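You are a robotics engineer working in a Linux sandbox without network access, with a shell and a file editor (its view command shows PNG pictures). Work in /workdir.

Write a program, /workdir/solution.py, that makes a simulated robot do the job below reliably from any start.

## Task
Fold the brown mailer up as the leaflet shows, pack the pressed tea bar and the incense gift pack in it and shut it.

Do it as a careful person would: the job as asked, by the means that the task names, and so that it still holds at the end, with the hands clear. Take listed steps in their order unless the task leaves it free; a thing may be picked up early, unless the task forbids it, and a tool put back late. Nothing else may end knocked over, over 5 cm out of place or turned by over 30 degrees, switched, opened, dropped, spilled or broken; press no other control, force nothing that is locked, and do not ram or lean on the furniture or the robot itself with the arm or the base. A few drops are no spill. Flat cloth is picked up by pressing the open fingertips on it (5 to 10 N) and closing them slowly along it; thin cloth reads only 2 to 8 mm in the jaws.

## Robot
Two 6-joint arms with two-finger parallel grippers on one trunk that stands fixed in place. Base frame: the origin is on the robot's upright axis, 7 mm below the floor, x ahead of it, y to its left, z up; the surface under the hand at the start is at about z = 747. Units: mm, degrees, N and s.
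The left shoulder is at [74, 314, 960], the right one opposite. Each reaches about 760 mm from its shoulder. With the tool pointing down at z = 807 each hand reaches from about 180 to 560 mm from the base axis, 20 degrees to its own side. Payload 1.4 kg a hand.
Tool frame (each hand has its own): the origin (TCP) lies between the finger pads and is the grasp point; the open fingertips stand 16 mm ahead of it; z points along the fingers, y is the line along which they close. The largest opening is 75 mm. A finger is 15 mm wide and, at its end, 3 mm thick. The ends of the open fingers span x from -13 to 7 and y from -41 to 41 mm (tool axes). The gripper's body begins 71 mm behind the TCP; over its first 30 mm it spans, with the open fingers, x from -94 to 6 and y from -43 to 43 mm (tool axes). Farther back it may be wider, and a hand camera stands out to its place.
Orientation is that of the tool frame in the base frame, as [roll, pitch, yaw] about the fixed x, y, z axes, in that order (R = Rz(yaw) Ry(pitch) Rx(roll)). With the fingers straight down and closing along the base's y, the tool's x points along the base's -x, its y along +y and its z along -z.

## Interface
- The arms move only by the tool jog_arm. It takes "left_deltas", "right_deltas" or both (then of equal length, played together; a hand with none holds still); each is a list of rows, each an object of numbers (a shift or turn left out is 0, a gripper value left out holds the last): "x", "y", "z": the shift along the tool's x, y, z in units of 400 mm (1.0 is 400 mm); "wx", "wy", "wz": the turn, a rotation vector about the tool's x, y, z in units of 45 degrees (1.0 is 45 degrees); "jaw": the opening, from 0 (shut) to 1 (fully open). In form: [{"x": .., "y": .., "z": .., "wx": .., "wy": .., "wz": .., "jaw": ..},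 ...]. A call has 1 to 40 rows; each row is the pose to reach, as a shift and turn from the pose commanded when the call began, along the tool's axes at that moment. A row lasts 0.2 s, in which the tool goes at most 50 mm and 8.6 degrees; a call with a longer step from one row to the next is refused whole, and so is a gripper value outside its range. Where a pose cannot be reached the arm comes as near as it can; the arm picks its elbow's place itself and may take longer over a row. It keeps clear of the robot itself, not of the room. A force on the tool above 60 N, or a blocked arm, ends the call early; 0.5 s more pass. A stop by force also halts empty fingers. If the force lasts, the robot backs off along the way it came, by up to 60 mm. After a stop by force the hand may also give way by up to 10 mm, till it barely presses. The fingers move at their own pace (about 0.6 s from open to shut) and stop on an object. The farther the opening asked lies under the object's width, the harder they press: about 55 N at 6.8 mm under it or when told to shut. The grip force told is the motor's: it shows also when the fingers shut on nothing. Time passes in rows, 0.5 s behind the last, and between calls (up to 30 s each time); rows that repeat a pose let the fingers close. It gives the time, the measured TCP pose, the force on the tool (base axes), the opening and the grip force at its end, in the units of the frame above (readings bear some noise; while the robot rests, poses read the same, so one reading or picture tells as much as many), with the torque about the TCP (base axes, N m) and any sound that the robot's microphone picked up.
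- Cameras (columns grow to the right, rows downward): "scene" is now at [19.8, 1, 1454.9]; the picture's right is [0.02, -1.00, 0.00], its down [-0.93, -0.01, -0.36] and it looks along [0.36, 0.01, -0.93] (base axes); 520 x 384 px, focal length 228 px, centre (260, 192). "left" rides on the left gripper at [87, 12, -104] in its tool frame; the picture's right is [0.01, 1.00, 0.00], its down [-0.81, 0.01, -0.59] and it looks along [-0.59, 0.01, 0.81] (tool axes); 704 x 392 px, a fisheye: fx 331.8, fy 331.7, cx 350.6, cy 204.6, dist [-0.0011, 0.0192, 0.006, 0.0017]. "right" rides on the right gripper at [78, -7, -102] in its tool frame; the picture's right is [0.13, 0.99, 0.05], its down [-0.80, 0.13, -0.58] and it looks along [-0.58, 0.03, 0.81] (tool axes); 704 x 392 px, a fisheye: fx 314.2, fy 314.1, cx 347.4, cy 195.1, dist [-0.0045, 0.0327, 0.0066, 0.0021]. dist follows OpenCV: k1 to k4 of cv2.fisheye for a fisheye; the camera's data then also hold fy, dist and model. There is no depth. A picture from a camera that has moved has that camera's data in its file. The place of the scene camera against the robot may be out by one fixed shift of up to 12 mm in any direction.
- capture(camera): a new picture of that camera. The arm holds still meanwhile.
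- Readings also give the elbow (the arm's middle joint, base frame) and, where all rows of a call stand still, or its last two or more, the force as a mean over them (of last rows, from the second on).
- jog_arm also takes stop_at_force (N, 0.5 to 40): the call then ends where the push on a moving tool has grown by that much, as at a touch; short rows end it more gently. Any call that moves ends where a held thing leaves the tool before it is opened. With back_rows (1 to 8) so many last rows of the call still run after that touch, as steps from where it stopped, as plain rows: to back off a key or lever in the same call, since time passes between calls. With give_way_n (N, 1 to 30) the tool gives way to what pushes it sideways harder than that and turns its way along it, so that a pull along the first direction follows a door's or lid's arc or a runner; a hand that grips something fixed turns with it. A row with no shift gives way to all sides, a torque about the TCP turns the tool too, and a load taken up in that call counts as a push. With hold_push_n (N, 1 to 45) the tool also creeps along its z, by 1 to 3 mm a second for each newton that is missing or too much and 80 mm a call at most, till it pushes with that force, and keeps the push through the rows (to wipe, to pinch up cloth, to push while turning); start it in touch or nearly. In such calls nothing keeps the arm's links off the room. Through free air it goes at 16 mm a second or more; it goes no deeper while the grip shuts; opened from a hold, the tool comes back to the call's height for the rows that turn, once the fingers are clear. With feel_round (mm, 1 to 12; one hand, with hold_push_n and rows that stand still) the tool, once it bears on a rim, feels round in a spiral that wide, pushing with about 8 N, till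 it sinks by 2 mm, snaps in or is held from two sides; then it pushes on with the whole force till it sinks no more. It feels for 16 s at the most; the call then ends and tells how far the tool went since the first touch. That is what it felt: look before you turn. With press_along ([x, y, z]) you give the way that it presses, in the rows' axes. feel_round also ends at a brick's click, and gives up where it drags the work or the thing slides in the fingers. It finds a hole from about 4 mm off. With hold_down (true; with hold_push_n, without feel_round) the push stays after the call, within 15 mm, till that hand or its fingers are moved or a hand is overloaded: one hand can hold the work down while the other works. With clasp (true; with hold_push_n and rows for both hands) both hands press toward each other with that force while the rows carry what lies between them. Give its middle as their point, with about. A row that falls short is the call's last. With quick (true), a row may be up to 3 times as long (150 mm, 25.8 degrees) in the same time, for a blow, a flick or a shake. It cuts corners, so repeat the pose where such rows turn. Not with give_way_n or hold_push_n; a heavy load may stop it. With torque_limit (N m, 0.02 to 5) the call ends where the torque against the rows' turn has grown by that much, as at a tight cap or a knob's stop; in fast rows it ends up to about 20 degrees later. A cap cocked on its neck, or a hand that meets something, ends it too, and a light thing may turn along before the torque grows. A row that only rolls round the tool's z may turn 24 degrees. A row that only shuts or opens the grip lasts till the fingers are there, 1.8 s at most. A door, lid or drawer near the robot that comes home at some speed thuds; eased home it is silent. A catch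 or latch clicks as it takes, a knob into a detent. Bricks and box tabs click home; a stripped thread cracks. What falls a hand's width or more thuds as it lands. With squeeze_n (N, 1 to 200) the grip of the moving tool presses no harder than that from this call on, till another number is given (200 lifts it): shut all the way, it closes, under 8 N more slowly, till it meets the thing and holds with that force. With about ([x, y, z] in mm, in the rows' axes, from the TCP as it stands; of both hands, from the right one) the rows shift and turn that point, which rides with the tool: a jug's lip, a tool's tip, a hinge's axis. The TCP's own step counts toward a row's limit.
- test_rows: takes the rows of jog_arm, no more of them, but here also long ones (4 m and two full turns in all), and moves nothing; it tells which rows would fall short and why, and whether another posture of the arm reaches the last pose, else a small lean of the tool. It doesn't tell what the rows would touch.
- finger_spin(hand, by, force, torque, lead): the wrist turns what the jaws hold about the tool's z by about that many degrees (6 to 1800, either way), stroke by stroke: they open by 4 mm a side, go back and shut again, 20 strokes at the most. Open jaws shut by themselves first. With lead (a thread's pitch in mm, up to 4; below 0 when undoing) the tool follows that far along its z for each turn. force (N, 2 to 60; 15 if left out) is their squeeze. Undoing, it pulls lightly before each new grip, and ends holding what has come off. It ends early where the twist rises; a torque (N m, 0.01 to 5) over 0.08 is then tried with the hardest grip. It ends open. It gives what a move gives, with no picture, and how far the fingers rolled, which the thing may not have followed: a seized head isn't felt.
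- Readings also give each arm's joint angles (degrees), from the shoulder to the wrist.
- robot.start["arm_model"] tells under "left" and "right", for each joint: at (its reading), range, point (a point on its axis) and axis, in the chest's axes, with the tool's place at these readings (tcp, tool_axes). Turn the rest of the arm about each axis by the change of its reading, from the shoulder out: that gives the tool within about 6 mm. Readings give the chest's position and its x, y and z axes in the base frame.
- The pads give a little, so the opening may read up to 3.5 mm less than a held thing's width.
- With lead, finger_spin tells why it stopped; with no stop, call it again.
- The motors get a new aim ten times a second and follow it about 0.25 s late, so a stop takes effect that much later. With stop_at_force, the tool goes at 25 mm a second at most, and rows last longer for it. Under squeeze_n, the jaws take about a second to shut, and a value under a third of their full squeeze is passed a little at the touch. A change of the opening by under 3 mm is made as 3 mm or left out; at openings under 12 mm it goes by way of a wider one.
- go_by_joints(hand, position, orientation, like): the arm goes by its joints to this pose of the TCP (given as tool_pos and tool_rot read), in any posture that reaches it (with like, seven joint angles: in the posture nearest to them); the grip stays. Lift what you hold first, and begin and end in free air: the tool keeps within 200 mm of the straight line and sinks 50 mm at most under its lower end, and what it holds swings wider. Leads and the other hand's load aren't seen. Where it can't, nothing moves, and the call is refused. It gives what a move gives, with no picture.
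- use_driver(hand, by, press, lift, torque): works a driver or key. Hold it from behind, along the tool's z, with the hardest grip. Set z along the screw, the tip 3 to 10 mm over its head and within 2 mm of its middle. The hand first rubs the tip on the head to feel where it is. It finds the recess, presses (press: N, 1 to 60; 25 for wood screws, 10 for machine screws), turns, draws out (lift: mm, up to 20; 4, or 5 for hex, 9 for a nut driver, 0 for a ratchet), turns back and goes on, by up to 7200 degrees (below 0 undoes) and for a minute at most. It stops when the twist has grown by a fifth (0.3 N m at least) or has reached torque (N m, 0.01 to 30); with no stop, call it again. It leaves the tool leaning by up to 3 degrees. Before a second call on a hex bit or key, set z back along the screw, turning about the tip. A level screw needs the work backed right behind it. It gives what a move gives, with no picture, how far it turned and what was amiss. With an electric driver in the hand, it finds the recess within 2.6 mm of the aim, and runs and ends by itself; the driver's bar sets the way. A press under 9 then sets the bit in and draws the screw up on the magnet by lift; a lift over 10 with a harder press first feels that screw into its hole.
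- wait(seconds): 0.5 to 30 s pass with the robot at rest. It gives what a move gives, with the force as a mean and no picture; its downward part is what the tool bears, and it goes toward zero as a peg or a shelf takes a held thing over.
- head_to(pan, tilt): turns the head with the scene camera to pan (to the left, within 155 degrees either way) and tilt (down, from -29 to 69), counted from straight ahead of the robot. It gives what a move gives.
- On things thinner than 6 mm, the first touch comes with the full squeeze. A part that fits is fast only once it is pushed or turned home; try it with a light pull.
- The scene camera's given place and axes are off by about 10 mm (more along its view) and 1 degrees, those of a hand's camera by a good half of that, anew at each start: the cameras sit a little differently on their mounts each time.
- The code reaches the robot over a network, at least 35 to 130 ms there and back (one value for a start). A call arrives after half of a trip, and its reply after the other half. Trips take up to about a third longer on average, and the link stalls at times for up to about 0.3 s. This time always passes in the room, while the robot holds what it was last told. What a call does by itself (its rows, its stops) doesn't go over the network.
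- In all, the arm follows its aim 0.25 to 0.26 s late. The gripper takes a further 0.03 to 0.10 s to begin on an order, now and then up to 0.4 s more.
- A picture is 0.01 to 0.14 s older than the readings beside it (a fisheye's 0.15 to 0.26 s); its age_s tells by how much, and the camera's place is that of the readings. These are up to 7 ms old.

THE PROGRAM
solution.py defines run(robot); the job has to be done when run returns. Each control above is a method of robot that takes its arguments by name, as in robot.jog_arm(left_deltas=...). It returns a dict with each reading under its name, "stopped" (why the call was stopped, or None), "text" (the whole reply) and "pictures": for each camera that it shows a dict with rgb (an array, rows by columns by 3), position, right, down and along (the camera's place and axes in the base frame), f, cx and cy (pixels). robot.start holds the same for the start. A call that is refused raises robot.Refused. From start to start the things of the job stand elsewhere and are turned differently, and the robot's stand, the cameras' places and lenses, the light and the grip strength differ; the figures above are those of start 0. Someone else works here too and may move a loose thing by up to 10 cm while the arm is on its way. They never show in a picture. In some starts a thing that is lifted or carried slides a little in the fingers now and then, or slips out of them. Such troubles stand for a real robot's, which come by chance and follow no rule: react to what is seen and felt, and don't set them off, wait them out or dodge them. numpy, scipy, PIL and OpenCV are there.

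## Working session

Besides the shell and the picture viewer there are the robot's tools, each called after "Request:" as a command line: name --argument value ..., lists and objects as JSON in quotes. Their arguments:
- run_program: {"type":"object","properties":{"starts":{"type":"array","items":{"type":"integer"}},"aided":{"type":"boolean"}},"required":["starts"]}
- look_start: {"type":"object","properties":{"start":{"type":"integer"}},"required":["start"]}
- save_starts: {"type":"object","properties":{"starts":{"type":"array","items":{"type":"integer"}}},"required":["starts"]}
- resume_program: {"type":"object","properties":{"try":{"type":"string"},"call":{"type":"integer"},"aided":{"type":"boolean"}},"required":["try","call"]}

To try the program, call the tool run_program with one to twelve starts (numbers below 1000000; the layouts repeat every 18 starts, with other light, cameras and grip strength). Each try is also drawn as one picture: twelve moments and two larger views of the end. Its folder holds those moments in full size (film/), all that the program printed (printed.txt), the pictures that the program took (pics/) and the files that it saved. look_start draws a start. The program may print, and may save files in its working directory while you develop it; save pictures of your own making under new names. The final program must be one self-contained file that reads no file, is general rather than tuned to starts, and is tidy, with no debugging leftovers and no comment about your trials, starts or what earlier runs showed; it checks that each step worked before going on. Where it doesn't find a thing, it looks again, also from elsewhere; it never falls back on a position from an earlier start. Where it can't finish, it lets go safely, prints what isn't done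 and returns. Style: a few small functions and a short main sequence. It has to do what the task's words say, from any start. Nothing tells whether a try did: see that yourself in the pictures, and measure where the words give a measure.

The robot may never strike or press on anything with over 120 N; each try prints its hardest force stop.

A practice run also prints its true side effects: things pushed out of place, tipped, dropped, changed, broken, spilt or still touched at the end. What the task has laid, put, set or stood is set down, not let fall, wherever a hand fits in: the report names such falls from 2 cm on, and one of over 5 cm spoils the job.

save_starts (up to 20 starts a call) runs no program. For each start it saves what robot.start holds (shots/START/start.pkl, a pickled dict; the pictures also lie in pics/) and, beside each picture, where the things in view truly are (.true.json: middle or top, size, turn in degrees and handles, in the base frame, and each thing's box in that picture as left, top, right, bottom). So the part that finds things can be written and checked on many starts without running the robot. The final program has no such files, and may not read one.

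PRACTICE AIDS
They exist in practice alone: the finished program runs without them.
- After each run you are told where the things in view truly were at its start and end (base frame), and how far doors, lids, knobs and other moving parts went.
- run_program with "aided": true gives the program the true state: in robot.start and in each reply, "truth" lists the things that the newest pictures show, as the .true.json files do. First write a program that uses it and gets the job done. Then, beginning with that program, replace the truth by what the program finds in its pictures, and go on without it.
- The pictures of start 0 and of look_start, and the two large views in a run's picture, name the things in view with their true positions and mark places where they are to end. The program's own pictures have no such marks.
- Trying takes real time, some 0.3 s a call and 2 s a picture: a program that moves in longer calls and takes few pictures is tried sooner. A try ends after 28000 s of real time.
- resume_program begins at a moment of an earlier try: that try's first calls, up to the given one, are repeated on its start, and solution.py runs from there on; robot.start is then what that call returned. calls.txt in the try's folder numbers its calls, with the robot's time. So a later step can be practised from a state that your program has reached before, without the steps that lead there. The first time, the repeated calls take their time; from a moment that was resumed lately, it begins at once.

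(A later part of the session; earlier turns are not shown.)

```bash
cd /workdir && cat src/5_cell.py src/8_job.py src/7_goods.py
```

```text
# ---------------------------------------------------------------- seeing and calibrating

CLEAR = 960.0  # a height at which the hands pass over the table
HEAD_TILT = 62


class Cell(Rig):
    """The robot with what it knows of the table and the mailer."""

    def __init__(self, robot):
        super().__init__(robot)
        self.box, self.head, self.table = Mailer((400, 0, 740), 0), None, None
        self.surveys, self.untouched = [], False
        self.turning_place = self.work_place = None

    def arm_on(self, side):
        """The arm on the mailer's right (1) or left (-1), with its lid away from the robot."""
        return self.right if side > 0 else self.left

    def other(self, arm):
        return self.left if arm is self.right else self.right

    def view(self, arm=None):
        """A new picture from a hand, or from the head."""
        name = arm.name if arm else 'scene'
        view = View(self.robot.capture(camera=name)['pictures'][name])
        if arm is None:
            view.eye, view.axes, view.tones = self.head or (view.eye, view.axes, None)
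            view.pivot, view.doubt = vec(380, 0, 740), vec(0.7, 0.7, 0.7, 0.3, 0.3, 0.1)
            view.hide(block((0, 172), (-420, 420), (830, 892)))
        elif arm.mount:
            self.place_view(view, arm, arm.pose)
        else:
            return view
        if self.table:
            view.on_table = cv2.fillPoly(0 * view.on_table, [view.project(self.table.outline).astype(np.int32)], 1)
        for other in self.arms:
            parts = hand_parts(other.pose) + arm_parts(other, other.pose)
            for part in parts[:3] if other is arm else parts:
                view.hide(part)
        return view

    @staticmethod
    def place_view(view, arm, pose):
        view.eye, view.axes = pose.p + pose.R @ arm.mount[0], pose.R @ arm.mount[1]
        view.pivot, view.doubt = pose.p, vec(1.5, 1.5, 1.0, 0.3, 0.3, 0.3)

    def rest_pose(self, arm):
        return Pose(vec(250, 400 * arm.side, CLEAR), DOWN)

    def park(self, *arms):
        """Take hands straight up and then out to their sides."""
        arms = arms or self.arms
        self.move({arm: arm.aim.but(Z * max(CLEAR - 60 - arm.aim.p[2], 0)) for arm in arms})
        self.swing({arm: self.rest_pose(arm) for arm in arms}, rest=1)

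    @contextmanager
    def mishaps(self):
        """Where something goes wrong within, give the move up and back off."""
        try:
            yield
        except (Trouble, self.robot.Refused) as mishap:
            say('MISHAP', mishap)  #DEV
            print('Backing off:', mishap)
            self.back_off()

    def back_off(self):
        """Set down what is carried, let go and draw both hands back along their fingers."""
        for arm in self.arms:
            try:
                if arm.aim.gap == 0 and arm.read.gap > 25 and arm.aim.p[2] > self.box.origin[2] + 25:
                    self.withdraw([arm])
                    self.move({arm: arm.aim.but((self.box.origin + 9 - arm.aim.p) * Z)}, speed=10)
                pose = arm.aim.but(push=np.zeros(6), gap=min(arm.read.gap + 8, 75))
                away = 70 * (pose.p[2] < CLEAR - 40) * unit(Z - 2 * pose.R[:, 2])
                self.move({arm: [pose.but(Z), pose.but(away + Z)]}, speed=12, squeeze_n=200)
            except (Trouble, self.robot.Refused):
                self.anchor(arm)

    def aside(self, arm, pose):
        """Much the same pose out at the arm's own side of the mailer, where it can turn freely."""
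        _, y, z = pose.p - self.box.origin
        if arm.side * y > 160:
            return pose
        q = arm.nearest(pose.but(vec(0, 200 * arm.side - y, max(80 - z, 0))))
        return arm.true_pose(q.clip(LIMITS[0] + 5, LIMITS[1] - 5), 0).but(gap=pose.gap)

    def withdraw(self, arms):
        poses = {arm: self.aside(arm, arm.aim) for arm in arms}
        if any(pose is not arm.aim for arm, pose in poses.items()):
            self.move(poses)

    def approach(self, goals):
        """Bring hands in from their sides, and make sure that the mailer still lies as last seen."""
        self.withdraw(goals)
        self.swing({arm: self.aside(arm, goal) for arm, goal in goals.items()})
        if any(goal is not arm.aim for arm, goal in goals.items()):
            self.move(goals)
        check, self.untouched = self.untouched, False
        if check and missing(self.view(), self.box) > 2500:
            raise Trouble('the mailer has moved')

    def glance(self, arm, folds):
        """Follow a small shift of the mailer, from where the hands are."""
        box = self.box.folded(folds)
        count, _ = fit(box, [self.view(), self.view(arm)], doubts(8, 2, others=3))
        say('  glance', count, box.origin - self.box.origin, box.angle['base'], box.angle['front'], box.angle['back'])  #DEV
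        if count > 120:
            self.box = box

    def lookout(self, arm, ahead, aside, up):
        """A pose from which a hand sees the mailer from its own side."""
        x, y, z = self.box.at(0, 20, up) + aside * arm.side * Y
        far_out = max(abs(y) - 360, 0)
        return Pose(vec(np.clip(x, 330, 440) + ahead - far_out / 2, y, z),
                    rot(-15 * arm.side * X) @ axes(-Z, vec(-far_out, 400 * arm.side, 0)))

    def look(self, expected=()):
        """See where the mailer lies and how it is folded, from other places where that fails."""
        self.withdraw(self.arms)
        for ahead, aside, up, turns in ((10, 280, 150, 40), (-50, 310, 210, 180), (40, 340, 180, 180)):
            self.swing({arm: self.lookout(arm, ahead, aside, up) for arm in self.arms}, rest=2)
            views = [self.view(), *map(self.view, self.arms)]
            seen = estimate(views, self.box, dict(expected), range(-turns, turns + 1, 4))
            if seen:
                self.box, self.untouched = seen, True
                return
        raise Trouble('the mailer cannot be made out')

    def find_blank(self):
        """Find the flat blank with the head, turning it where that fails. Gives how far it has moved."""
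        for pan in (None, -25, 25):
            if pan:
                self.note(self.robot.head_to(pan=pan, tilt=HEAD_TILT))
                self.head = None
            view, before = self.view(), self.box.outline()
            score, found = search_place(view, self.box, range(-180, 180, 4))
            if score > 0.42:
                fit(found, [view], doubts(20, 5, height=0 if self.head else 15))
                self.box, self.untouched = found, True
                return norm(view.project(before) - view.project(found.outline())).max() * 800 / view.lens['f']
        raise Trouble('the flat blank is not in sight')

    def survey(self, looks):
        """Look at the flat blank from several poses, and learn the arms' and cameras' errors."""
        shots, middle = [], self.box.at(0, 30, 0)
        for arm in self.arms:
            for ahead, aside, up, fingers, camera in looks:
                flip = vec(1, arm.side, 1)
                place = vec(np.clip(middle[0] + ahead, 290, 460), middle[1] + aside * arm.side, middle[2] + up)
                pose = Pose(place, axes(flip * fingers, flip * camera))
                while arm.margin(pose) < 5 and pose.p[1] * arm.side < 250:
                    pose = pose.but(15 * arm.side * Y)
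                if arm.margin(pose) >= 5:
                    self.swing({arm: pose}, rest=2)
                    shots.append((arm, self.view(arm), arm.read, arm.way, arm.pose))
            self.park(arm)
        if self.find_blank() > 12:
            return self.survey(looks)
        for arm in self.arms:
            if not arm.mount:
                self.learn_mount(arm, [shot for shot in shots if shot[0] is arm])
        sightings = []
        for arm, view, read, way, pose in shots:
            self.place_view(view, arm, pose)
            for part in hand_parts(pose)[:3]:
                view.hide(part)
            view.pivot, view.doubt = view.eye, vec(12, 12, 10, 3, 3, 3)
            if fit(self.box, [view], doubts(), (60, 45, 30, 20, 12, 8, 5, 3, 3))[0] > 70:
                tool = view.axes @ arm.mount[1].T
                tip = view.eye - tool @ arm.mount[0] - self.box.origin
                sightings.append((arm, arm.solve(read), way, Pose(tip @ self.box.axes, self.box.axes.T @ tool)))
        self.surveys.append((np.r_[self.box.origin[:2], self.box.angle['base']], sightings))
        self.calibrate()

    @staticmethod
    def learn_mount(arm, shots):
        _, first, read, _, _ = shots[0]
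        view = View(first.lens | {'rgb': np.mean([shot[1].rgb for shot in shots], 0)})
        view.eye, view.axes = (view.eye - read.p) @ read.R, read.R.T @ view.axes
        arm.mount = find_mount(view, read.gap)

    def calibrate(self):
        """Fit the arms' errors, the table's height and the blank's places to all sightings."""
        count = len(ARM_DOUBT)

        def misses(unknowns):
            errors = dict(zip(self.arms, unknowns[:2 * count].reshape(2, -1) * ARM_DOUBT))
            result = [unknowns[:2 * count]]
            for (x, y, yaw), (_, sightings) in zip(unknowns[2 * count + 1:].reshape(-1, 3), self.surveys):
                blank = Mailer((x, y, unknowns[2 * count]), yaw)
                for arm, q, way, seen in sightings:
                    pose, seen = arm.true_pose(q, way, errors=errors[arm]), blank.hand(seen.p, seen.R)
                    result += [(pose.p - seen.p + 25 * (pose.R - seen.R)[:, 2]) / vec(1.6, 1.6, 0.8),
                               turn_of(pose.R @ seen.R.T) / 0.35]
            return np.concatenate(result)
        start = np.concatenate([np.zeros(2 * count), self.box.origin[2:]] + [place for place, _ in self.surveys])
        unknowns = least_squares(misses, start, loss='soft_l1', f_scale=2.5, x_scale='jac', max_nfev=12).x
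        self.misses = misses(unknowns)  #DEV
        for arm, errors in zip(self.arms, unknowns[:2 * count].reshape(2, -1) * ARM_DOUBT):
            arm.errors = errors
            arm.aim = arm.pose.but(gap=arm.aim.gap)
        self.box = Mailer((*unknowns[-3:-1], unknowns[2 * count]), unknowns[-1])
        self.head = None
        view = self.view()
        view.pivot, view.doubt = view.eye, vec(10, 10, 14, 1, 1, 1)
        fit(self.box, [view], doubts(), (45, 30, 20, 12, 6, 4, 3))
        self.head = view.eye, view.axes, view.tones


# Where the hands look at the blank from: ahead, to their own side, up; fingers and camera.
FIRST_LOOKS = (
    (-30, 130, 150, (0.1, -0.3, -1), (-1, 0, 0)),
    (0, 60, 110, (0.3, 0.2, -1), (-0.3, 1, 0)),
    (40, 30, 110, (-0.3, -0.1, -1), (-1, -1, 0)),
)
MORE_LOOKS = (
    (-40, 150, 80, (0, -1, -1), (-1, 0, 0)),
    (70, 60, 90, (0.2, -0.3, -1), (0, 1, 0)),
    (-110, -20, 80, (-0.5, -0.3, -1), (0, 1, 0)),
    (-20, -60, 80, (0, 0, -1), (-1, 0, 0)),
    (-60, 120, 80, (0.2, 0.4, -1), (-1, -1.5, 0)),
)




# ---------------------------------------------------------------- the job

TRIES = 4


def get_ready(cell):
    """Find the blank, calibrate on it, and choose where to turn it and where to work on it."""
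    cell.note(cell.robot.head_to(pan=0, tilt=HEAD_TILT))
    cell.park()
    cell.find_blank()
    cell.survey(FIRST_LOOKS + MORE_LOOKS)
    table = cell.table = Table(cell.view(), cell.box)
    central, off_beam = (-abs(GROUND[..., 1]), -24), (2 * GROUND[..., 0], 2 * 384)
    for_wrists = cv2.erode(table.to_leaflet, np.ones((300 // CELL, 1))), 200
    cell.turning_place = table.place_near((385, 0), central, (table.to_edge, 125), (table.to_leaflet, RADIUS + 20))
    cell.work_place = table.place_near((396, 0), central, (table.to_edge, 85), off_beam, for_wrists) + (MIDDLE[1], 0)
    say('places', cell.turning_place, cell.work_place)  #DEV


def make_room(cell):
    """Move the cartons aside if they lie where the blank or the hands will pass."""
    box, sideways = cell.box, cell.box.placed(cell.turning_place, 180 * round(cell.box.angle['base'] / 180))
    busy = footprint(*way_to(box, cell.turning_place, cell.turning_place, sideways.angle['base']),
                     *way_to(sideways, cell.turning_place, cell.work_place, AWAY))
    for name in (TEA, INCENSE):
        for _ in range(TRIES):
            if at_place(busy, see_good(cell, name).middle) > 110:
                break
            with cell.mishaps():
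                put_aside(cell, name, *pick(cell, name), busy)
    cell.park()
    cell.look()


def fold(cell, move, expected, yaw=None, slack=12):
    """Make a move until the creases are seen to stand about as expected."""
    for attempt in range(TRIES + 1):
        if all(cell.box.angle[name] > angle - slack - 3 * max(attempt - 1, 0) for name, angle in expected.items()):
            return
        if attempt == TRIES:
            raise Trouble('the card does not stay folded')
        if yaw is not None:
            carry(cell, yaw)
        with cell.mishaps():
            move(cell)
        cell.look(expected)


def fold_front_and_back(cell):
    def reach_and_raise(cell):
        for _ in range(TRIES):
            if max(option[0] for option in front_options(cell, cell.box)) > 4:
                break
            shove(cell)
            cell.look()
        raise_front(cell)
    sideways = 180 * round(cell.box.angle['base'] / 180)
    fold(cell, reach_and_raise, {'front': 62}, slack=16)
    mark(cell, 'front')  #DEV
    fold(cell, overfold_front, {'front': 82}, sideways)
    mark(cell, 'side')  #DEV
    fold(cell, raise_back, {'back': 60}, sideways, slack=16)
    fold(cell, overfold_back, {'front': 86, 'back': 79}, sideways, slack=7)
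    mark(cell, 'back')  #DEV


def fold_ears(cell, sides=(1, -1)):
    def move(cell):
        hold(cell, cell.arm_on(-side), vec(-35 * side, -24, BOARD), leaning(cell.box, -side * X, 20, 12))
        for name in ('back ear', 'front ear'):
            if cell.box.angle[name, side] < 78:
                fold_ear(cell, name, side)
        let_go(cell, cell.arm_on(-side))
    for side in sides:
        fold(cell, move, {('back ear', side): 86, ('front ear', side): 86}, AWAY)


def close_side(cell, side):
    """Roll a raised side flap in and press it home, while the other hand holds the other side."""
    box, arm, holder = cell.box, cell.arm_on(side), cell.arm_on(-side)
    first = box.angle['outer', -side] < 82
    cell.approach({arm: Hinge(box, ('outer', side), -10, forward=15).behind(22, 115, 0, 60)})
    (press_ears if first else press_home)(cell, -side)
    cell.glance(arm, {'front': 87, 'back': 84})
    if box.angle['outer', side] < 82:
        bend_side(cell, side)
        if first:
            cell.move({holder: holder.aim.but(-Z, gap=26)}, speed=2)
        roll_side(cell, side)
        sink_tabs(cell, side)
    press_home(cell, side)
    let_go(cell, arm, holder)


def close_sides(cell):
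    mark(cell, 'ears')  #DEV
    for side in (1, -1):
        for _ in range(TRIES):
            if cell.box.angle['outer', side] < 20:
                fold_ears(cell, [side])
            fold(cell, lambda cell: raise_side(cell, side), {('outer', side): 52}, AWAY, slack=20)
            carry(cell, AWAY)
            clicks = cell.clicks
            with cell.mishaps():
                close_side(cell, side)
            cell.look(dict.fromkeys([('outer', side), ('top', side), ('inner', side), 'front', 'back'], 90))
            if cell.clicks > clicks and cell.box.angle['outer', side] > 82:
                break
        else:
            raise Trouble('the tabs of a side wall do not go into their slots')
        mark(cell, 'side%d' % side)  #DEV


def pack(cell, name):
    for _ in range(TRIES + 2):
        carry(cell, AWAY, slack=1.5)
        with cell.mishaps():
            arm, lean = pick(cell, name)
            if lean:
                put_aside(cell, name, arm, lean, footprint(cell.box))
                continue
            lay_in(cell, name, arm)
        cell.look()
        place = (see_good(cell, name).middle - cell.box.origin) @ cell.box.axes
        say('packed at', place)  #DEV
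        if abs(place[0]) < 60 and abs(place[1]) < 45:
            mark(cell, name[:3])  #DEV
            return
    raise Trouble(f'the {name} is not in the mailer')


def fold_wings_and_tuck(cell):
    def wing(cell):
        press_home(cell, -side)
        fold_wing(cell, side)
        let_go(cell, cell.arm_on(-side))
    for side in (1, -1):
        fold(cell, wing, {('wing', side): 89}, AWAY, slack=4.5)
    mark(cell, 'wings')  #DEV
    fold(cell, fold_tuck, {'tuck': 54}, AWAY, slack=20)
    mark(cell, 'tuck')  #DEV


def shut(cell):
    def move(cell):
        if cell.box.angle['lid'] < 35:
            fold_wings_and_tuck(cell)
            carry(cell, AWAY, slack=2)
        shut_lid(cell)
    fold(cell, move, {'lid': 91, 'tuck': 88}, slack=6)


STEPS = (
    ('find the blank', get_ready),
    ('make room for it', make_room),
    ('fold up the front and back walls', fold_front_and_back),
    ('fold in the ears', fold_ears),
    ('roll the side walls over them', close_sides),
    (f'pack the {TEA}', lambda cell: pack(cell, TEA)),
    (f'pack the {INCENSE}', lambda cell: pack(cell, INCENSE)),
    ('fold the wings and the tuck flap', fold_wings_and_tuck),
    ('shut the lid', shut),
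)


def run(robot):
    cell = Cell(robot)
    for done, (_, step) in enumerate(STEPS):
        try:
            step(cell)
        except (Trouble, robot.Refused) as trouble:
            print(f'Stopped: {trouble}. Not done:', '; '.join(name for name, _ in STEPS[done:]))
            cell.back_off()
            break
    with cell.mishaps():
        cell.park()


# ---------------------------------------------------------------- handling the cartons

GENTLY = 12.0  # the squeeze on a carton


def see_good(cell, name):
    """Find a carton with the head, or else with the hands' cameras from several places."""
    cell.park()
    good = find_good(cell.view(), name, cell.box.origin[2])
    for x, y, camera in ((300, 400, -X), (360, 400, -Y), (400, 200, -X), (340, 250, Y)):
        if good:
            break
        flips = {arm: vec(1, arm.side, 1) for arm in cell.arms}
        cell.swing({arm: Pose(flip * (x, y, CLEAR - 40), axes(-Z, flip * camera)) for arm, flip in flips.items()}, rest=1)
        seen = [find_good(cell.view(arm), name, cell.box.origin[2]) for arm in (None, *cell.arms)]
        good = max(filter(None, seen), key=lambda each: each.length * each.width, default=None)
    if not good:
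        raise Trouble(f'the {name} is not in sight')
    return good


def taking(good, lean):
    """The open hand astride a carton, with its camera toward the carton's way."""
    tool = rot(lean * np.cross(Z, good.way)) @ axes(-Z, good.way)
    return Pose(good.middle + (7 + abs(lean) / 15) * Z, tool)


def viewing(good, lean):
    pose = taking(good, lean)
    return pose.but(pose.R @ vec(35, 0, -80))


def best_grasp(cell, good, arms):
    """The arm, the carton's way round and the hand's lean for taking it."""
    def worth(arm, good, lean):
        space = min(room(cell, arm, taking(good, lean), viewing(good, lean)), 8)
        return space - abs(lean) / 8 + arm.side * good.middle[1] / 100 - good.way[0] / 2
    return max(itertools.product(arms, (good, replace(good, way=-good.way)), (0, 15, -15, 30, -30)),
               key=lambda option: worth(*option))


def see_again(cell, arm, name, before):
    good = find_good(cell.view(arm), name, before.middle[2])
    say('   closer', good)  #DEV
    if not good:
        raise Trouble(f'the {name} is not where it was')
    return replace(good, way=good.way * np.sign(good.way @ before.way))


def draw_near(cell, arm, good):
    """Rake a carton that lies crosswise out of reach toward the robot."""
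    across = np.cross(Z, good.way)
    inward = across * np.sign(across @ (arm.shoulder - good.middle))
    pose = taking(replace(good, way=inward), 38).but(gap=40)
    cell.swing({arm: pose.but(70 * Z)})
    cell.move({arm: [pose.but(by * inward + up * Z) for by, up in ((-56, 35), (-56, 0), (50, 0), (42, 60))]}, speed=10)


def pick(cell, name):
    """Take a carton by its sides and lift it a little. Gives the arm and the lean of its hand."""
    arm, good, lean = best_grasp(cell, see_good(cell, name), cell.arms)
    if arm.margin(taking(good, lean)) < 0 and norm((good.middle - arm.shoulder)[:2]) > 400:
        draw_near(cell, arm, good)
        arm, good, lean = best_grasp(cell, see_good(cell, name), cell.arms)
    for _ in range(4):
        say('pick', name, arm.name, good, lean, room(cell, arm, taking(good, lean)))  #DEV
        cell.swing({arm: viewing(good, lean)}, rest=2)
        before, good = good, see_again(cell, arm, name, good)
        if norm(good.middle - before.middle) < 12 and good.way @ before.way > cosd(12):
            break
        arm, good, lean = best_grasp(cell, good, [arm])
    else:
        raise Trouble(f'the {name} cannot be made out')
    cell.move({arm: [taking(good, lean).but(30 * Z), taking(good, lean)]}, speed=10)
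    cell.grip(arm, 0, GENTLY)
    still_held(arm, name)
    held = see_again(cell, arm, name, good)
    if abs((held.middle - good.middle) @ good.way - (held.length - good.length) / 2) > 16:
        raise Trouble(f'the {name} is not held by its middle')
    cell.move({arm: arm.aim.but(22 * Z)}, speed=10)
    return arm, lean


def still_held(arm, name):
    say('   gap', arm.read.gap)  #DEV
    if not 25 < arm.read.gap < 60:
        raise Trouble(f'the {name} is not in the hand')


def set_down(cell, arm, name, path):
    """Lower a carton along a path, open the fingers a little and go back the same way."""
    still_held(arm, name)
    cell.move({arm: [pose.but(gap=0) for pose in path]}, speed=10)
    still_held(arm, name)
    gap = arm.read.gap + 8
    cell.move({arm: arm.aim.but(Z, gap=gap)}, speed=30, rest=3, squeeze_n=200)
    cell.move({arm: [pose.but(gap=gap) for pose in path[-2::-1]]}, speed=12)


def put_aside(cell, name, arm, lean, busy):
    """Lay a carton where it is out of the way and easy to take again."""
    table, other = cell.table, find_good(cell.view(), TEA if name == INCENSE else INCENSE, cell.box.origin[2])
    needs = [(table.to_edge, 80), (table.to_leaflet, 130), (busy, 135)]
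    if other:
        needs.append((norm(GROUND - other.middle[:2]), 150))
    place = table.place_near((390, 410 * arm.side), *needs)
    poses = [taking(Good(vec(*place, cell.box.origin[2]), rot(turn * Z) @ -X, 0, 0), lean) for turn in (0, 45, -45, 90, -90)]
    pose = max(poses, key=lambda each: min(room(cell, arm, each, each.but(50 * Z)), 6))
    say('aside', pose.p, pose.R[:, 0])  #DEV
    cell.swing({arm: pose.but(25 * Z, gap=0)})
    set_down(cell, arm, name, [pose.but(25 * Z), pose.but(-Z)])


def over_tray(box, arm, u, v, z, forward):
    """A hand from its own side, with its fingers closing from front to back; u counts toward that side."""
    return box.hand(vec(-arm.side * u, v, z), rot(forward * X) @ axes(-Z, -arm.side * X))


def lay_in(cell, name, arm):
    """Lay a carton along the tray: the tea against the back wall, the incense in front of it."""
    box, width = cell.box, arm.read.gap
    forward, path = ((12, ((-8, 98), (0, 50), (34 - width / 2, 12))) if name == TEA else
                     (-4, ((-24, 90), (-24, 60), (-3.5 - width / 2, 9))))

    def at(u, v, z):
        return over_tray(box, arm, u, v, z, forward)
    cell.swing({arm: at(210, path[0][0], 35)})
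    still_held(arm, name)
    cell.move({arm: [at(200, *path[0]), at(0, *path[0])]}, speed=20)
    set_down(cell, arm, name, [at(0, *point) for point in path])
    if name == TEA:
        shift = ((16 - width, 80), (22 - width, 11), (51 - width, 11), (16 - width, 85))
        cell.move({arm: [at(0, *point) for point in shift]}, speed=8)
    cell.move({arm: arm.aim.but(box.axes @ vec(-200 * arm.side, -20, 20))})
```

```bash
cd /workdir && cat src/6_moves.py
```

```text
# ---------------------------------------------------------------- handling card

AWAY = -90  # the mailer's yaw with its lid away from the robot
NIP = 14.0  # the light squeeze that lifts a flap by its edge
SETTLE = 15.0  # seconds in which a crease that is held takes its set


class Hinge:
    """A crease that lies on the table, and hand poses in the plane in which its flap swings."""

    def __init__(self, box, panel, along=0.0, camera=None, forward=0.0):
        _, crease, way, outline = PANELS[panel]
        self.box, self.way = box, vec(*way, 0)
        self.spindle = np.cross(self.way, Z)
        self.point = vec(*crease, BOARD / 2) + along * abs(self.spindle)
        self.length = ((vec(*outline) - crease) @ way).max()
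        camera = self.spindle * np.sign(self.spindle @ box.near) if camera is None else camera
        self.upright = rot(forward * np.cross(Z, camera)) @ axes(-Z, camera)

    def turn(self, angle):
        return rot(angle * self.spindle)

    def tip(self, out, up, lean, gap=0.0, inward=0.0):
        """The outer fingertip so far out from the crease, with the hand leaning outward."""
        return self.box.hand(self.point + out * self.way + up * Z, self.turn(-lean) @ self.upright,
                             gap, -inward * self.way, self.way)

    def behind(self, angle, radius, force=0.0, lean=48.0):
        """Shut fingertips pushing on the flap's outer face."""
        turn = self.turn(angle)
        return self.box.hand(self.point + turn @ (radius * self.way - BOARD * Z),
                             self.turn(-lean) @ self.upright, push=force * turn @ Z)

    def spanning(self, tilt=0.0, gap=75.0, back=5.0, up=0.0, press=0.0, edge=(0, 0)):
        """One fingertip pressing behind the crease, the other pushing the edge in and up."""
        point = self.point - back * self.way + (BOARD / 2 + up) * Z
        pose = self.box.hand(point, self.turn(tilt - 3.5) @ self.upright, gap, -press * Z, -self.way)
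        turn = self.box.axes @ self.turn(tilt)
        return pose.pushing(turn @ (edge[1] * Z - edge[0] * self.way), self.box.at(*point) + gap * turn @ self.way)


def pry(cell, arm, hinge, tilt=30, strokes=1):
    """Bend a flat flap up a little: span it, nip it lightly by its edge and tilt the hand."""
    span, wide = hinge.spanning, hinge.length
    cell.approach({arm: span(back=67 - wide, up=75)})
    cell.move({arm: [span(back=67 - wide, up=up) for up in (15, -1)]}, speed=10)
    for _ in range(strokes):
        cell.move({arm: [span(back=67 - wide, press=26, edge=(0, -4)),
                         span(gap=wide + 7, back=6, press=28, edge=(4, -4))]}, speed=2)
        cell.grip(arm, 0, NIP)
        for stage in ((7, 32, (5, 1)), (15, 32, (5, 2)), (tilt, 32, (0, 3))), ((tilt / 2, 28, (0, 0)),):
            if arm.read.gap > wide - 12:
                cell.move({arm: [span(angle, wide + 6, press=press, edge=edge).but(gap=0)
                                 for angle, press, edge in stage]}, turn=4, rest=15)
        cell.grip(arm, arm.read.gap + 5)
        cell.move({arm: [arm.aim.but(push=np.zeros(6)), span(back=67 - wide, up=5)]}, speed=6)
    cell.move({arm: span(back=67 - wide, up=75)})


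def leaning(box, way, lean, forward=0.0):
    """Tool axes with the camera toward the robot and the hand leaning one way and forward."""
    return rot(lean * np.cross(Z, way)) @ rot(forward * np.cross(Z, box.near)) @ axes(-Z, box.near)


def hold(cell, arm, point, tool, force=22.0, coming=80 * Z):
    """Press the card to the table with shut fingertips."""
    box = cell.box
    cell.approach({arm: box.hand(point + coming, tool)})
    cell.move({arm: [box.hand(point + 12 * Z, tool), box.hand(point - Z, tool)]}, speed=12)
    cell.move({arm: box.hand(point, tool, push=-force * Z)})


def let_go(cell, *arms):
    """Stop pressing, lift the hands a little and draw them back, but not toward the robot."""
    def path(pose):
        back = np.maximum(10 * Z - 100 * pose.R[:, 2], (0, -100, 0))
        return [pose, pose.but(15 * Z), pose.but(back)]
    cell.move({arm: path(arm.aim.but(push=np.zeros(6))) for arm in arms}, speed=15)


def carry(cell, yaw, slack=1.0):
    """Slide the mailer by its front wall to its place for work at this yaw, with new grasps as needed."""
    def grasp(box, along, side, gap=0, up=2):
        slant = 0.42 * gap * cosd(box.angle['front'])
        return box.hand(vec(along, -55 - slant, 18 + up), axes(-Z, side * X), gap)

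    def reach(arm, along, side):
        for count, box in enumerate(stages):
            over_lid = box.angle['back'] > 20 and unit(arm.shoulder - box.origin) @ box.axes[:, 1] > -0.2
            if over_lid or room(cell, arm, grasp(box, along, side, 60)) < 4:
                return count - abs(along) / 100
        return len(stages) - abs(along) / 100

    middle, near = (cell.work_place, 20) if yaw == AWAY else (cell.turning_place, 32)
    for _ in range(7):
        box = cell.box
        turned, away = abs(wrap(yaw - box.angle['base'])), norm(box.placed(middle, yaw).origin - box.origin)
        if turned < 7 * slack and away < near * slack:
            return
        stages = way_to(box, cell.turning_place, middle, yaw)
        arm, *where = max(itertools.product(cell.arms, (-70, -25, 25, 70), (1, -1)), key=lambda o: reach(*o))
        stages = stages[:math.ceil(reach(arm, *where))]
        say('carry', arm.name, where, len(stages))  #DEV
        if len(stages) < 2:
            break
        with cell.mishaps():
            cell.park(cell.other(arm))
            cell.approach({arm: grasp(box, *where, 70, 65)})
            cell.move({arm: [grasp(box, *where, 70, 0), grasp(box, *where, 0, 0)]}, speed=8, rest=3)
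            if arm.read.gap > 1:
                cell.move({arm: [grasp(stage, *where) for stage in stages]}, speed=12, turn=4)
                box = cell.box = stages[-1]
            cell.move({arm: [grasp(box, *where, *end) for end in ((0, 0), (60, 0), (60, 65))]}, speed=10)
        cell.look()
    raise Trouble('the mailer cannot be brought to the work place')


def way_to(box, turning_place, middle, yaw):
    """The mailer at stages of its way; it makes any large turn at the turning place."""
    start, turn = box.at(*MIDDLE)[:2], wrap(yaw - box.angle['base'])
    corners = [(*start, yaw - turn), (*middle, yaw)]
    if abs(turn) > 20:
        corners[1:1] = (*turning_place, yaw - turn), (*turning_place, yaw)
    stages = [box]
    for a, b in zip(vec(*corners), corners[1:]):
        count = 2 + int(abs((b - a) / (40, 40, 8)).max())
        stages += [box.placed(stage, stage[2]) for stage in np.linspace(a, b, count)[1:]]
    return stages


def room(cell, arm, *poses):
    """How much the poses leave to the joints' limits, the table and the robot's cross beam."""
    orders = [arm.nominal(arm.motors(arm.links(pose), 0, pose.push)) for pose in poses]
    real, told = (np.vstack([part for pose in each for part in hand_parts(pose)[2:]]) for each in (poses, orders))
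    return min(arm.margin(*poses), real[:, 2].min() - cell.box.origin[2] - 8,
               np.maximum(told[:, 0] - 180, abs(told[:, 1]) - 450).min())


def front_options(cell, box):
    """The ways to work on the flat front wall, each with the room that it leaves."""
    for arm, along, side in itertools.product(cell.arms, (-30, 30, -75, 75), (1, -1)):
        hinge = Hinge(box, 'front', along, side * X)
        yield room(cell, arm, hinge.spanning(back=8, press=26, edge=(0, -4)), hinge.spanning(28)), arm, hinge


def shove(cell):
    """Push the flat blank by the edge of a side flap, so that its front wall comes within reach."""
    box = cell.box

    def pushing(point, way, distance, up=0.0, force=0.0):
        return box.hand(point + distance * way + up * Z, axes(-Z, camera), push=force * (0.5 * way - Z))

    def worth(point, way, distance):
        lever = np.cross(Z, point - 30 * Y) / 130
        shift = np.linalg.solve(np.eye(3) + np.outer(lever, lever), distance * way)
        after = box.placed(box.at(*MIDDLE + shift), box.angle['base'] + math.degrees(lever @ shift / 130))
        free = at_place(cell.table.to_leaflet, after.outline())
        return min(max(each[0] for each in front_options(cell, after)), 18) - np.mean(free < 6) * 300 - distance / 30
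    edges = [edge for side in (1, -1) for end in (1, -1) for edge in
             ((vec(190 * side, 51 * end, 0), -end * Y), (vec(224 * side, 30 * end, 0), -side * X))]
    point, way, distance = max([(*edge, distance) for edge in edges for distance in (35, 65, 95)
                                if 245 < box.at(*edge[0] - 15 * edge[1])[0] < 500], key=lambda o: worth(*o))
    arm = cell.left if box.at(*point)[1] > 0 else cell.right
    camera = box.axes.T @ vec(-0.3, arm.side, 0)
    say('shove', arm.name, point, way, distance, worth(point, way, distance))  #DEV
    cell.park(cell.other(arm))
    cell.approach({arm: pushing(point, way, -18, 60)})
    cell.move({arm: [pushing(point, way, *stage) for stage in
                     ((-18, 0), (-15, 0, 5), (distance - 5, 0, 5), (distance - 8, 2), (distance - 8, 80))]}, speed=8)


def raise_front(cell):
    """Pry the front wall up, and push it upright while the other hand holds the base."""
    box = cell.box
    options = list(front_options(cell, box))
    _, arm, hinge = max(options, key=lambda option: min(option[0], 20))
    say('pry', arm.name, hinge.point, hinge.upright[:, 0], _)  #DEV
    cell.park(cell.other(arm))
    if box.angle['front'] < 22:
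        pry(cell, arm, hinge, 30 + np.clip(arm.margin(hinge.spanning(32)), -6, 4), 2)

    def holding(arm, hinge):
        if box.near[1] < -0.5:
            return vec(45 * arm.side, 20, BOARD), leaning(box, arm.side * X, 45)
        point = vec(0.8 * hinge.point[0], 35, BOARD)
        tools = [rot(-lean * X) @ axes(-Z, side * X) for lean in (40, 34, 28) for side in (1, -1)]
        return point, max(tools, key=lambda tool: min(room(cell, cell.other(arm), box.hand(point, tool, push=-26 * Z)), 8))

    def worth(arm, hinge, lean):
        poses = hinge.tip(66, 0, lean / 2, 75), hinge.tip(56, 0, lean, 70), hinge.tip(-20, 40, lean, 35)
        holder = box.hand(*holding(arm, hinge), push=-26 * Z)
        apart = arm.side * (poses[2].p - holder.p + 100 * holder.R[:, 2])[1]
        return min(room(cell, arm, *poses), room(cell, cell.other(arm), holder), 8) + min(apart, 140) / 6 + lean / 8
    arm, hinge, lean = max([(*option[1:], lean) for option in options for lean in (0, 8)], key=lambda o: worth(*o))
    say('push', arm.name, hinge.point, hinge.upright[:, 0], lean)  #DEV
    low = 4 - lean / 3
    cell.park(cell.other(arm))
    cell.approach({arm: hinge.tip(66, 75, lean / 2, 75)})
    hold(cell, cell.other(arm), *holding(arm, hinge), 26)
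    cell.move({arm: hinge.tip(66, low, lean / 2, 75)}, speed=10)
    cell.move({arm: [hinge.tip(out, up, lean, gap, force) for out, up, gap, force in
                     ((52, low, 66, 4), (44, 14, 45, 4.5), (28, 24, 35, 4), (3, 33, 35, 4.5), (-10, 36, 35, 5.5))]}, speed=5)
    cell.wait(SETTLE)
    cell.move({arm: [hinge.tip(45, up, lean / 2, 60) for up in (35, 90)]}, speed=10)
    let_go(cell, cell.other(arm))


def sideways_arm(cell, way):
    """The arm on the side to which one of the mailer's directions points."""
    return cell.left if cell.box.axes[1] @ way > 0 else cell.right


def overfold_front(cell):
    """Fold the front wall far past upright, so that it springs back to standing."""
    hinge = Hinge(cell.box, 'front', 25 * cell.box.near[0])
    arm = sideways_arm(cell, hinge.way)
    hold(cell, cell.other(arm), vec(hinge.point[0], 30, BOARD), leaning(cell.box, Y, 50))
    cell.approach({arm: hinge.tip(75, 70, 55)})
    cell.move({arm: [hinge.tip(70, 28, 55), hinge.behind(50, 42, 0, 55)]}, speed=12)
    cell.follow([{arm: hinge.behind(angle, 46, angle / 22, 55)} for angle in (90, 115, 138)], speed=8)
    cell.wait(SETTLE)
    cell.move({arm: [hinge.behind(110, 46, 3, 55), hinge.behind(80, 46, 0, 55), hinge.tip(90, 80, 55)]}, speed=10)
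    let_go(cell, cell.other(arm))


def raise_back(cell):
    """Lift the lid by its tuck flap and push the back wall up after it."""
    box = cell.box
    hinge = Hinge(box, 'back', 25 * box.near[0])
    arm = sideways_arm(cell, hinge.way)
    pry(cell, arm, Hinge(box, 'tuck', 25 * box.near[0]), 28)
    hold(cell, cell.other(arm), vec(hinge.point[0], -8, BOARD), leaning(box, -Y, 28))
    cell.approach({arm: hinge.tip(228, 70, 48)})
    cell.move({arm: [hinge.tip(224, 2, 48), hinge.tip(205, 2, 48)]}, speed=8)
    cell.move({arm: [hinge.behind(*stage) for stage in (
        (15, 202, 0, 52), (30, 195, 1, 70), (40, 150, 1, 72), (50, 110, 2, 72), (70, 52, 3, 66),
        (90, 46, 4, 66), (116, 46, 6, 66))]}, speed=12)
    cell.wait(SETTLE)
    cell.move({arm: [hinge.behind(90, 46, 3, 66), hinge.behind(50, 50, 0, 68)]}, speed=12)
    let_go(cell, cell.other(arm))


def overfold_back(cell):
    """Press the back wall far over, against a hand on the front wall."""
    front, back = (Hinge(cell.box, wall, 25 * cell.box.near[0]) for wall in ('front', 'back'))
    arm = sideways_arm(cell, back.way)
    cell.move({cell.other(arm): [front.tip(40, 85, 50), front.tip(40, 50, 60)]})

    def pressing(back_angle, radius, front_angle, force):
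        return {arm: back.behind(back_angle, radius, force, 66),
                cell.other(arm): front.behind(front_angle, radius + 6, force, 64)}
    for stage in ((60, 44, 80, 0), (78, 40, 100, 2.5), (90, 37, 114, 4.5)):
        cell.move(pressing(*stage), speed=6)
    cell.follow([pressing(*stage) for stage in ((105, 36, 125, 6), (120, 36, 133, 7), (136, 36, 138, 8))], speed=6)
    cell.wait(SETTLE)
    for stage in ((110, 35, 110, 4), (80, 34, 80, 0), (45, 47, 45, 0)):
        cell.move(pressing(*stage), speed=8)


def fold_ear(cell, name, side):
    box, arm, ear = cell.box, cell.arm_on(side), (name, side)
    end = 1 if name == 'back ear' else -1

    def behind(angle, height, radius=38, off=0):
        folded = box.folded({ear: angle})
        tool = leaning(box, side * X, 45, np.interp(angle, (0, 100), (14, 30) if end > 0 else (0, 12)))
        point, inner = (folded.on(ear, side * (95 + radius), end * (54 + height), z) for z in (0, 1))
        reach = abs((inner - point) @ tool) @ (6, 2.5, 0) + off
        return box.hand(point - reach * (inner - point), tool, push=(inner - point) * angle / 60 * (off == 0))
    rest = box.angle[ear]
    cell.approach({arm: behind(rest, 58, 85, 22)})
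    cell.move({arm: behind(rest, 26, off=22)}, speed=12)
    for stage in ((30, 26), (60, 26), (90, 22), (115, 16), (135, 10)):
        cell.move({arm: behind(*stage)}, speed=8)
    cell.wait(SETTLE)
    cell.move({arm: [behind(110, 8), behind(80, 7, off=3), behind(90, 35, 45, 70)]}, speed=10)


def level_tool(side):
    """Tool axes, from one side of the mailer, in which the fingers' long edges lie level."""
    return axes(vec(-side * sind(47), 0, -cosd(47)), Z)


def across(box, side, v, z, gap, press=0.0):
    pose = box.hand(vec(side * 78, v, z + 3), level_tool(side), gap)
    return pose.pushing(-press * Z, box.at(side * 95, v, z))


def press_ears(cell, side):
    """Hold the front and back walls upright, and the mailer down, with a finger across each ear."""
    box, arm = cell.box, cell.arm_on(side)

    def on_ears(share, up=0.0, press=0.0):
        folded = box.folded({wall: box.angle[wall] + share * (90 - box.angle[wall]) for wall in ('front', 'back')})
        front, back = (folded.on((ear, side), side * 133, v) for ear, v in (('front ear', -102.4), ('back ear', 102.4)))
        return across(box, side, (front[1] + back[1]) / 2 + 1, max(front[2], back[2]) + up,
                      back[1] - front[1] - 3, press)
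    cell.approach({arm: on_ears(0, 40).but(box.axes @ X * side * 90)})
    cell.move({arm: [on_ears(0, 30), on_ears(0, 8)]}, speed=15)
    cell.follow([{arm: on_ears(share, 0, press)} for share, press in ((0, 3), (0.45, 8), (0.9, 14))], speed=3)


def press_home(cell, side):
    """Press on a rolled side wall: its tabs go into their slots, and the mailer is held."""
    box, arm = cell.box, cell.arm_on(side)
    cell.approach({arm: across(box, side, -18, 100, 40).but(box.axes @ X * side * 90)})
    cell.move({arm: [across(box, side, -18, z, 40) for z in (85, 72)]}, speed=15)
    cell.move({arm: [across(box, side, -18, 63, 40, press) for press in (3, 20)]}, speed=3)


def raise_side(cell, side):
    """Hold the tray by its front wall and push a side flap upright.

    To let the fingertips under a flap that lies flat, the tray is tipped.
    """
    box, arm, helper = cell.box, cell.arm_on(side), cell.arm_on(-side)
    hinge = Hinge(box, ('outer', side), -10, forward=15)

    def grasp(gap, up=0.0, tip=0.0, press=0.0):
        turn, pivot = rot(-side * tip * Y), vec(-98 * side, 0, 0)
        point = box.on('front', -28 * side, -84) + up * Z
        return box.hand(pivot + turn @ (point - pivot), turn @ rot(5 * X) @ axes(-Z, -side * X), gap, -press * Z)
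    cell.approach({helper: grasp(50, 60), arm: hinge.tip(138, 50, 48)})
    cell.move({helper: [grasp(50), grasp(0)], arm: hinge.tip(136, 3, 48)}, speed=10, rest=3)
    cell.move({helper: grasp(0, 5, 5)}, turn=2)
    cell.move({arm: hinge.tip(108, 3, 48)}, speed=8)
    cell.move({helper: [grasp(0), grasp(0, press=15)]}, speed=10, turn=2)
    stages = (15, 108, 1, 52), (35, 98, 1.5, 60), (55, 88, 2, 60), (75, 60, 3, 55), (96, 52, 4, 48)
    cell.move({arm: [hinge.behind(*stage) for stage in stages]}, speed=12)
    cell.wait(SETTLE / 2)
    cell.move({arm: [hinge.behind(60, 55, 1, 60), hinge.behind(30, 90, 0, 60)]}, speed=12)
    cell.move({helper: [grasp(0), grasp(50), grasp(50, 125)]}, speed=12)


def astride(box, side, inner, outer, push=(0, 0)):
    """One fingertip on either side of a side wall, each at its (u, z); the inner one pushes."""
    out, down = np.subtract(outer, inner) * (1, -1)
    return box.hand(vec(side * inner[0], -8, inner[1]), leaning(box, side * X, atan2d(down, out), 30),
                    math.hypot(out, down), (side * push[0], 0, push[1]), -side * X)


def bend_side(cell, side):
    """Push a raised side flap on over the ears.

    A push close above the wall's first crease bends that one before the second.
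    """
    box, arm = cell.box, cell.arm_on(side)
    hinge = Hinge(box, ('outer', side), -10, forward=15)
    if box.angle['top', side] + box.angle['inner', side] > 50:
        path = [astride(box, side, (u - 48, z), (u, 42)) for u, z in ((230, 95), (160, 95), (114, 88))]
        cell.move({arm: path}, speed=12)
    else:
        cell.move({arm: [hinge.behind(55, 88, 0, 60), hinge.behind(80, 83, 2, 48)]}, speed=12)
        for stage in (((103, 83), (129, 60), (-3, -1)), ((94, 82), (120, 59), (-6, -4)),
                      ((85, 76), (113, 51), (-5, -7))):
            cell.move({arm: astride(box, side, *stage)}, speed=4)
    cell.move({arm: astride(box, side, (82, 62), (110, 40), (-2, -10))}, speed=4)
    cell.wait(SETTLE / 2)


def roll_side(cell, side):
    """Bend the inner wall down, and pinch the two walls together.

    The hand rocks outward as it pinches, which lifts the tabs over the floor.
    """
    box, arm = cell.box, cell.arm_on(side)

    def pinching(lean, z):
        return box.hand(vec(side * 93, -8, z), leaning(box, side * X, lean, 30))
    for stage in (((58, 62), (102, 38)), ((56, 46), (101, 32)),
                  ((62, 28), (101, 24)), ((72, 19), (101, 19)), ((76, 17), (101, 17))):
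        cell.move({arm: astride(box, side, *stage)}, speed=6)
    for _ in range(3):
        cell.move({arm: pinching(12, 22)}, speed=2, turn=2, rest=3)
        cell.move({arm: pinching(0, 20)}, turn=3)
        if 6.5 < arm.read.gap < 10.5:
            return
    raise Trouble('the side wall is not rolled in')


def sink_tabs(cell, side):
    """Rock the pinch inward: the inner fingertip draws the inner wall down, and its tabs into their slots."""
    box, arm, squeeze = cell.box, cell.arm_on(side), 32.0
    low, high = vec(side * 90, -4, 25), vec(side * 100, -24, 60)
    outward = squeeze * side * box.axes @ X

    def rocked(lean, slack=0.0):
        tool = leaning(box, side * X, -lean, 30)
        return box.hand(low, tool, abs((high - low) @ tool[:, 1]) + slack, finger=-side * X)
    for lean in (4, 10, 16, 22):
        pose = rocked(lean).pushing(outward - 12 * Z, box.at(*low)).pushing(-outward, box.at(*high))
        cell.move({arm: pose.but(gap=0)}, turn=1.5, squeeze_n=squeeze)
    snap(cell, 's')  #DEV
    cell.wait(5)
    cell.move({arm: rocked(18, 10).but(-4 * unit(outward))}, speed=2, squeeze_n=200)
    cell.move({arm: [astride(box, side, (u, z), (u + 42, z)) for u, z in ((75, 35), (75, 115), (160, 115))]}, speed=10)


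def fold_wing(cell, side):
    """Push a wing round with one finger, and pinch it toward the lid, which the other finger backs."""
    box, arm, wing = cell.box, cell.arm_on(side), ('wing', side)

    def behind(angle, lid, height, radius=37, off=0):
        point, inner = (box.folded({wing: angle, 'lid': lid}).on(wing, side * (87 + radius), 113 + height, z - off)
                        for z in (0, 1))
        push = (inner - point) * (1, angle < 90, 1) * (1 + angle / 50) * (off == 0)
        point = point + vec(4 * side, 3 * (angle < 90), 0)
        return box.hand(point, level_tool(side), max(57 - point[1], 20), push, finger=-Y)
    rest = box.angle[wing], box.angle['lid']
    cell.approach({arm: behind(*rest, 42, 75, 16)})
    cell.move({arm: behind(*rest, 42, off=16)}, speed=12)
    for stage in ((25, 12, 42), (50, 12, 44), (75, 8, 50), (100, 2, 58), (120, 0, 60), (144 + rest[0] / 10, 0, 60)):
        cell.move({arm: behind(*stage)}, speed=6)
    cell.wait(SETTLE)
    snap(cell, 's', arm.name[0])  #DEV
    cell.move({arm: [behind(110, 0, 60), behind(85, 0, 60, off=3), behind(85, 0, 60, off=70)]}, speed=10)


def hold_ledge(cell):
    """Hold the tray down by the top of its left wall, clear of the lid's way."""
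    hold(cell, cell.left, vec(-95, -10, 62), leaning(cell.box, -X, 42), 20, vec(-45, 0, 60))


def fold_tuck(cell):
    """Take the tuck flap by its faces and bend it forward."""
    box, arm = cell.box, cell.right

    def holding(tuck, lid, gap=0, radius=18):
        point = box.folded({'tuck': tuck, 'lid': lid}).on('tuck', 20, 217.6 + radius)
        return box.hand(point, rot((tuck + lid) * X) @ rot(12 * Y) @ axes(-Z, X), gap)
    rest = box.angle['tuck'] + 15, box.angle['lid']
    hold_ledge(cell)
    cell.approach({arm: holding(70, 0, 70, 90)})
    cell.move({arm: [holding(*rest, 70, 70), holding(*rest, 70)]}, speed=12)
    cell.grip(arm, 0)
    for stage in ((50, -5), (75, -10), (98, -14)):
        cell.move({arm: holding(*stage)}, turn=3)
    cell.wait(SETTLE)
    cell.move({arm: [holding(60, -3), holding(60, -3, 50, 20), holding(60, -3, 50, 80)]}, speed=12, turn=4)
    let_go(cell, cell.left)


def shut_lid(cell):
    """Bend the tuck flap under, take it and the lid between the fingers, swing them in, and press.

    The flap is bent no farther than it must be to pass the front wall: its spring keeps the lid shut.
    """
    box, arm, along = cell.box, cell.right, -15
    hinge = box.on('lid', along, 113)

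    def fork(point, finger, lean, gap, inward, onward):
        radial, tool = unit(hinge - point), rot(lean * X) @ rot(22 * Y) @ axes(-Z, X)
        return {arm: box.hand(point - 2 * tool[:, 2], tool, gap,
                              inward * radial + onward * np.cross(radial, X), finger * Y)}

    def on_tuck(tuck, lid, lean, gap, inward=0.0, onward=0.0, radius=36, off=0.0):
        point = box.folded({'tuck': tuck, 'lid': lid}).on('tuck', along, 217.6 + radius, -off)
        return fork(point, -1, lean, gap, inward, onward)

    def on_both(tuck, lid):
        lean = max(min(lid - 25, 32), upright)
        return on_tuck(tuck, lid, lean, 37.5 / cosd(lid - lean), 3.5, 3.2)

    def on_lid(lid, lean, gap, onward):
        return fork(box.folded({'lid': lid}).on('lid', along, 183, 0), 1, lean, gap, 0, onward)
    tuck, lid = box.angle['tuck'], box.angle['lid']
    upright, swing = max(lid - 22, 0), []
    hold_ledge(cell)
    if lid < 66:
        above = on_tuck(tuck, lid, 10 + upright, 50, radius=38, off=30)
        cell.approach({arm: above[arm].but(box.axes @ vec(0, -50, 10))})
        for stage in (above, on_tuck(tuck, lid, 8 + upright, 50, radius=40)):
            cell.move(stage, speed=12)
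        cell.move(on_tuck(75, upright + 12, upright + 4, 50, 2.5, 0.5, 35), speed=5)
        cell.move(on_tuck(95, upright + 15, upright, 50, 4.5, 0.6, 32), speed=5)
        swing = [on_both(108, angle) for angle in np.linspace(upright + 18, 50, 4)] + [on_both(113, 56), on_both(113, 67)]
    else:
        cell.approach({arm: on_lid(lid, 20, 50, 0)[arm].but(50 * Z)})
    cell.follow(swing + [on_lid(74, 20, 50, 3), on_lid(82, 0, 56, 3)], 22, speed=5, turn=3)
    snap(cell, 's', 'r')  #DEV
    cell.move(on_lid(90, -5, 56, 13), speed=5, turn=3)
    cell.wait(2 * SETTLE)
    let_go(cell, arm)
    let_go(cell, cell.left)
```

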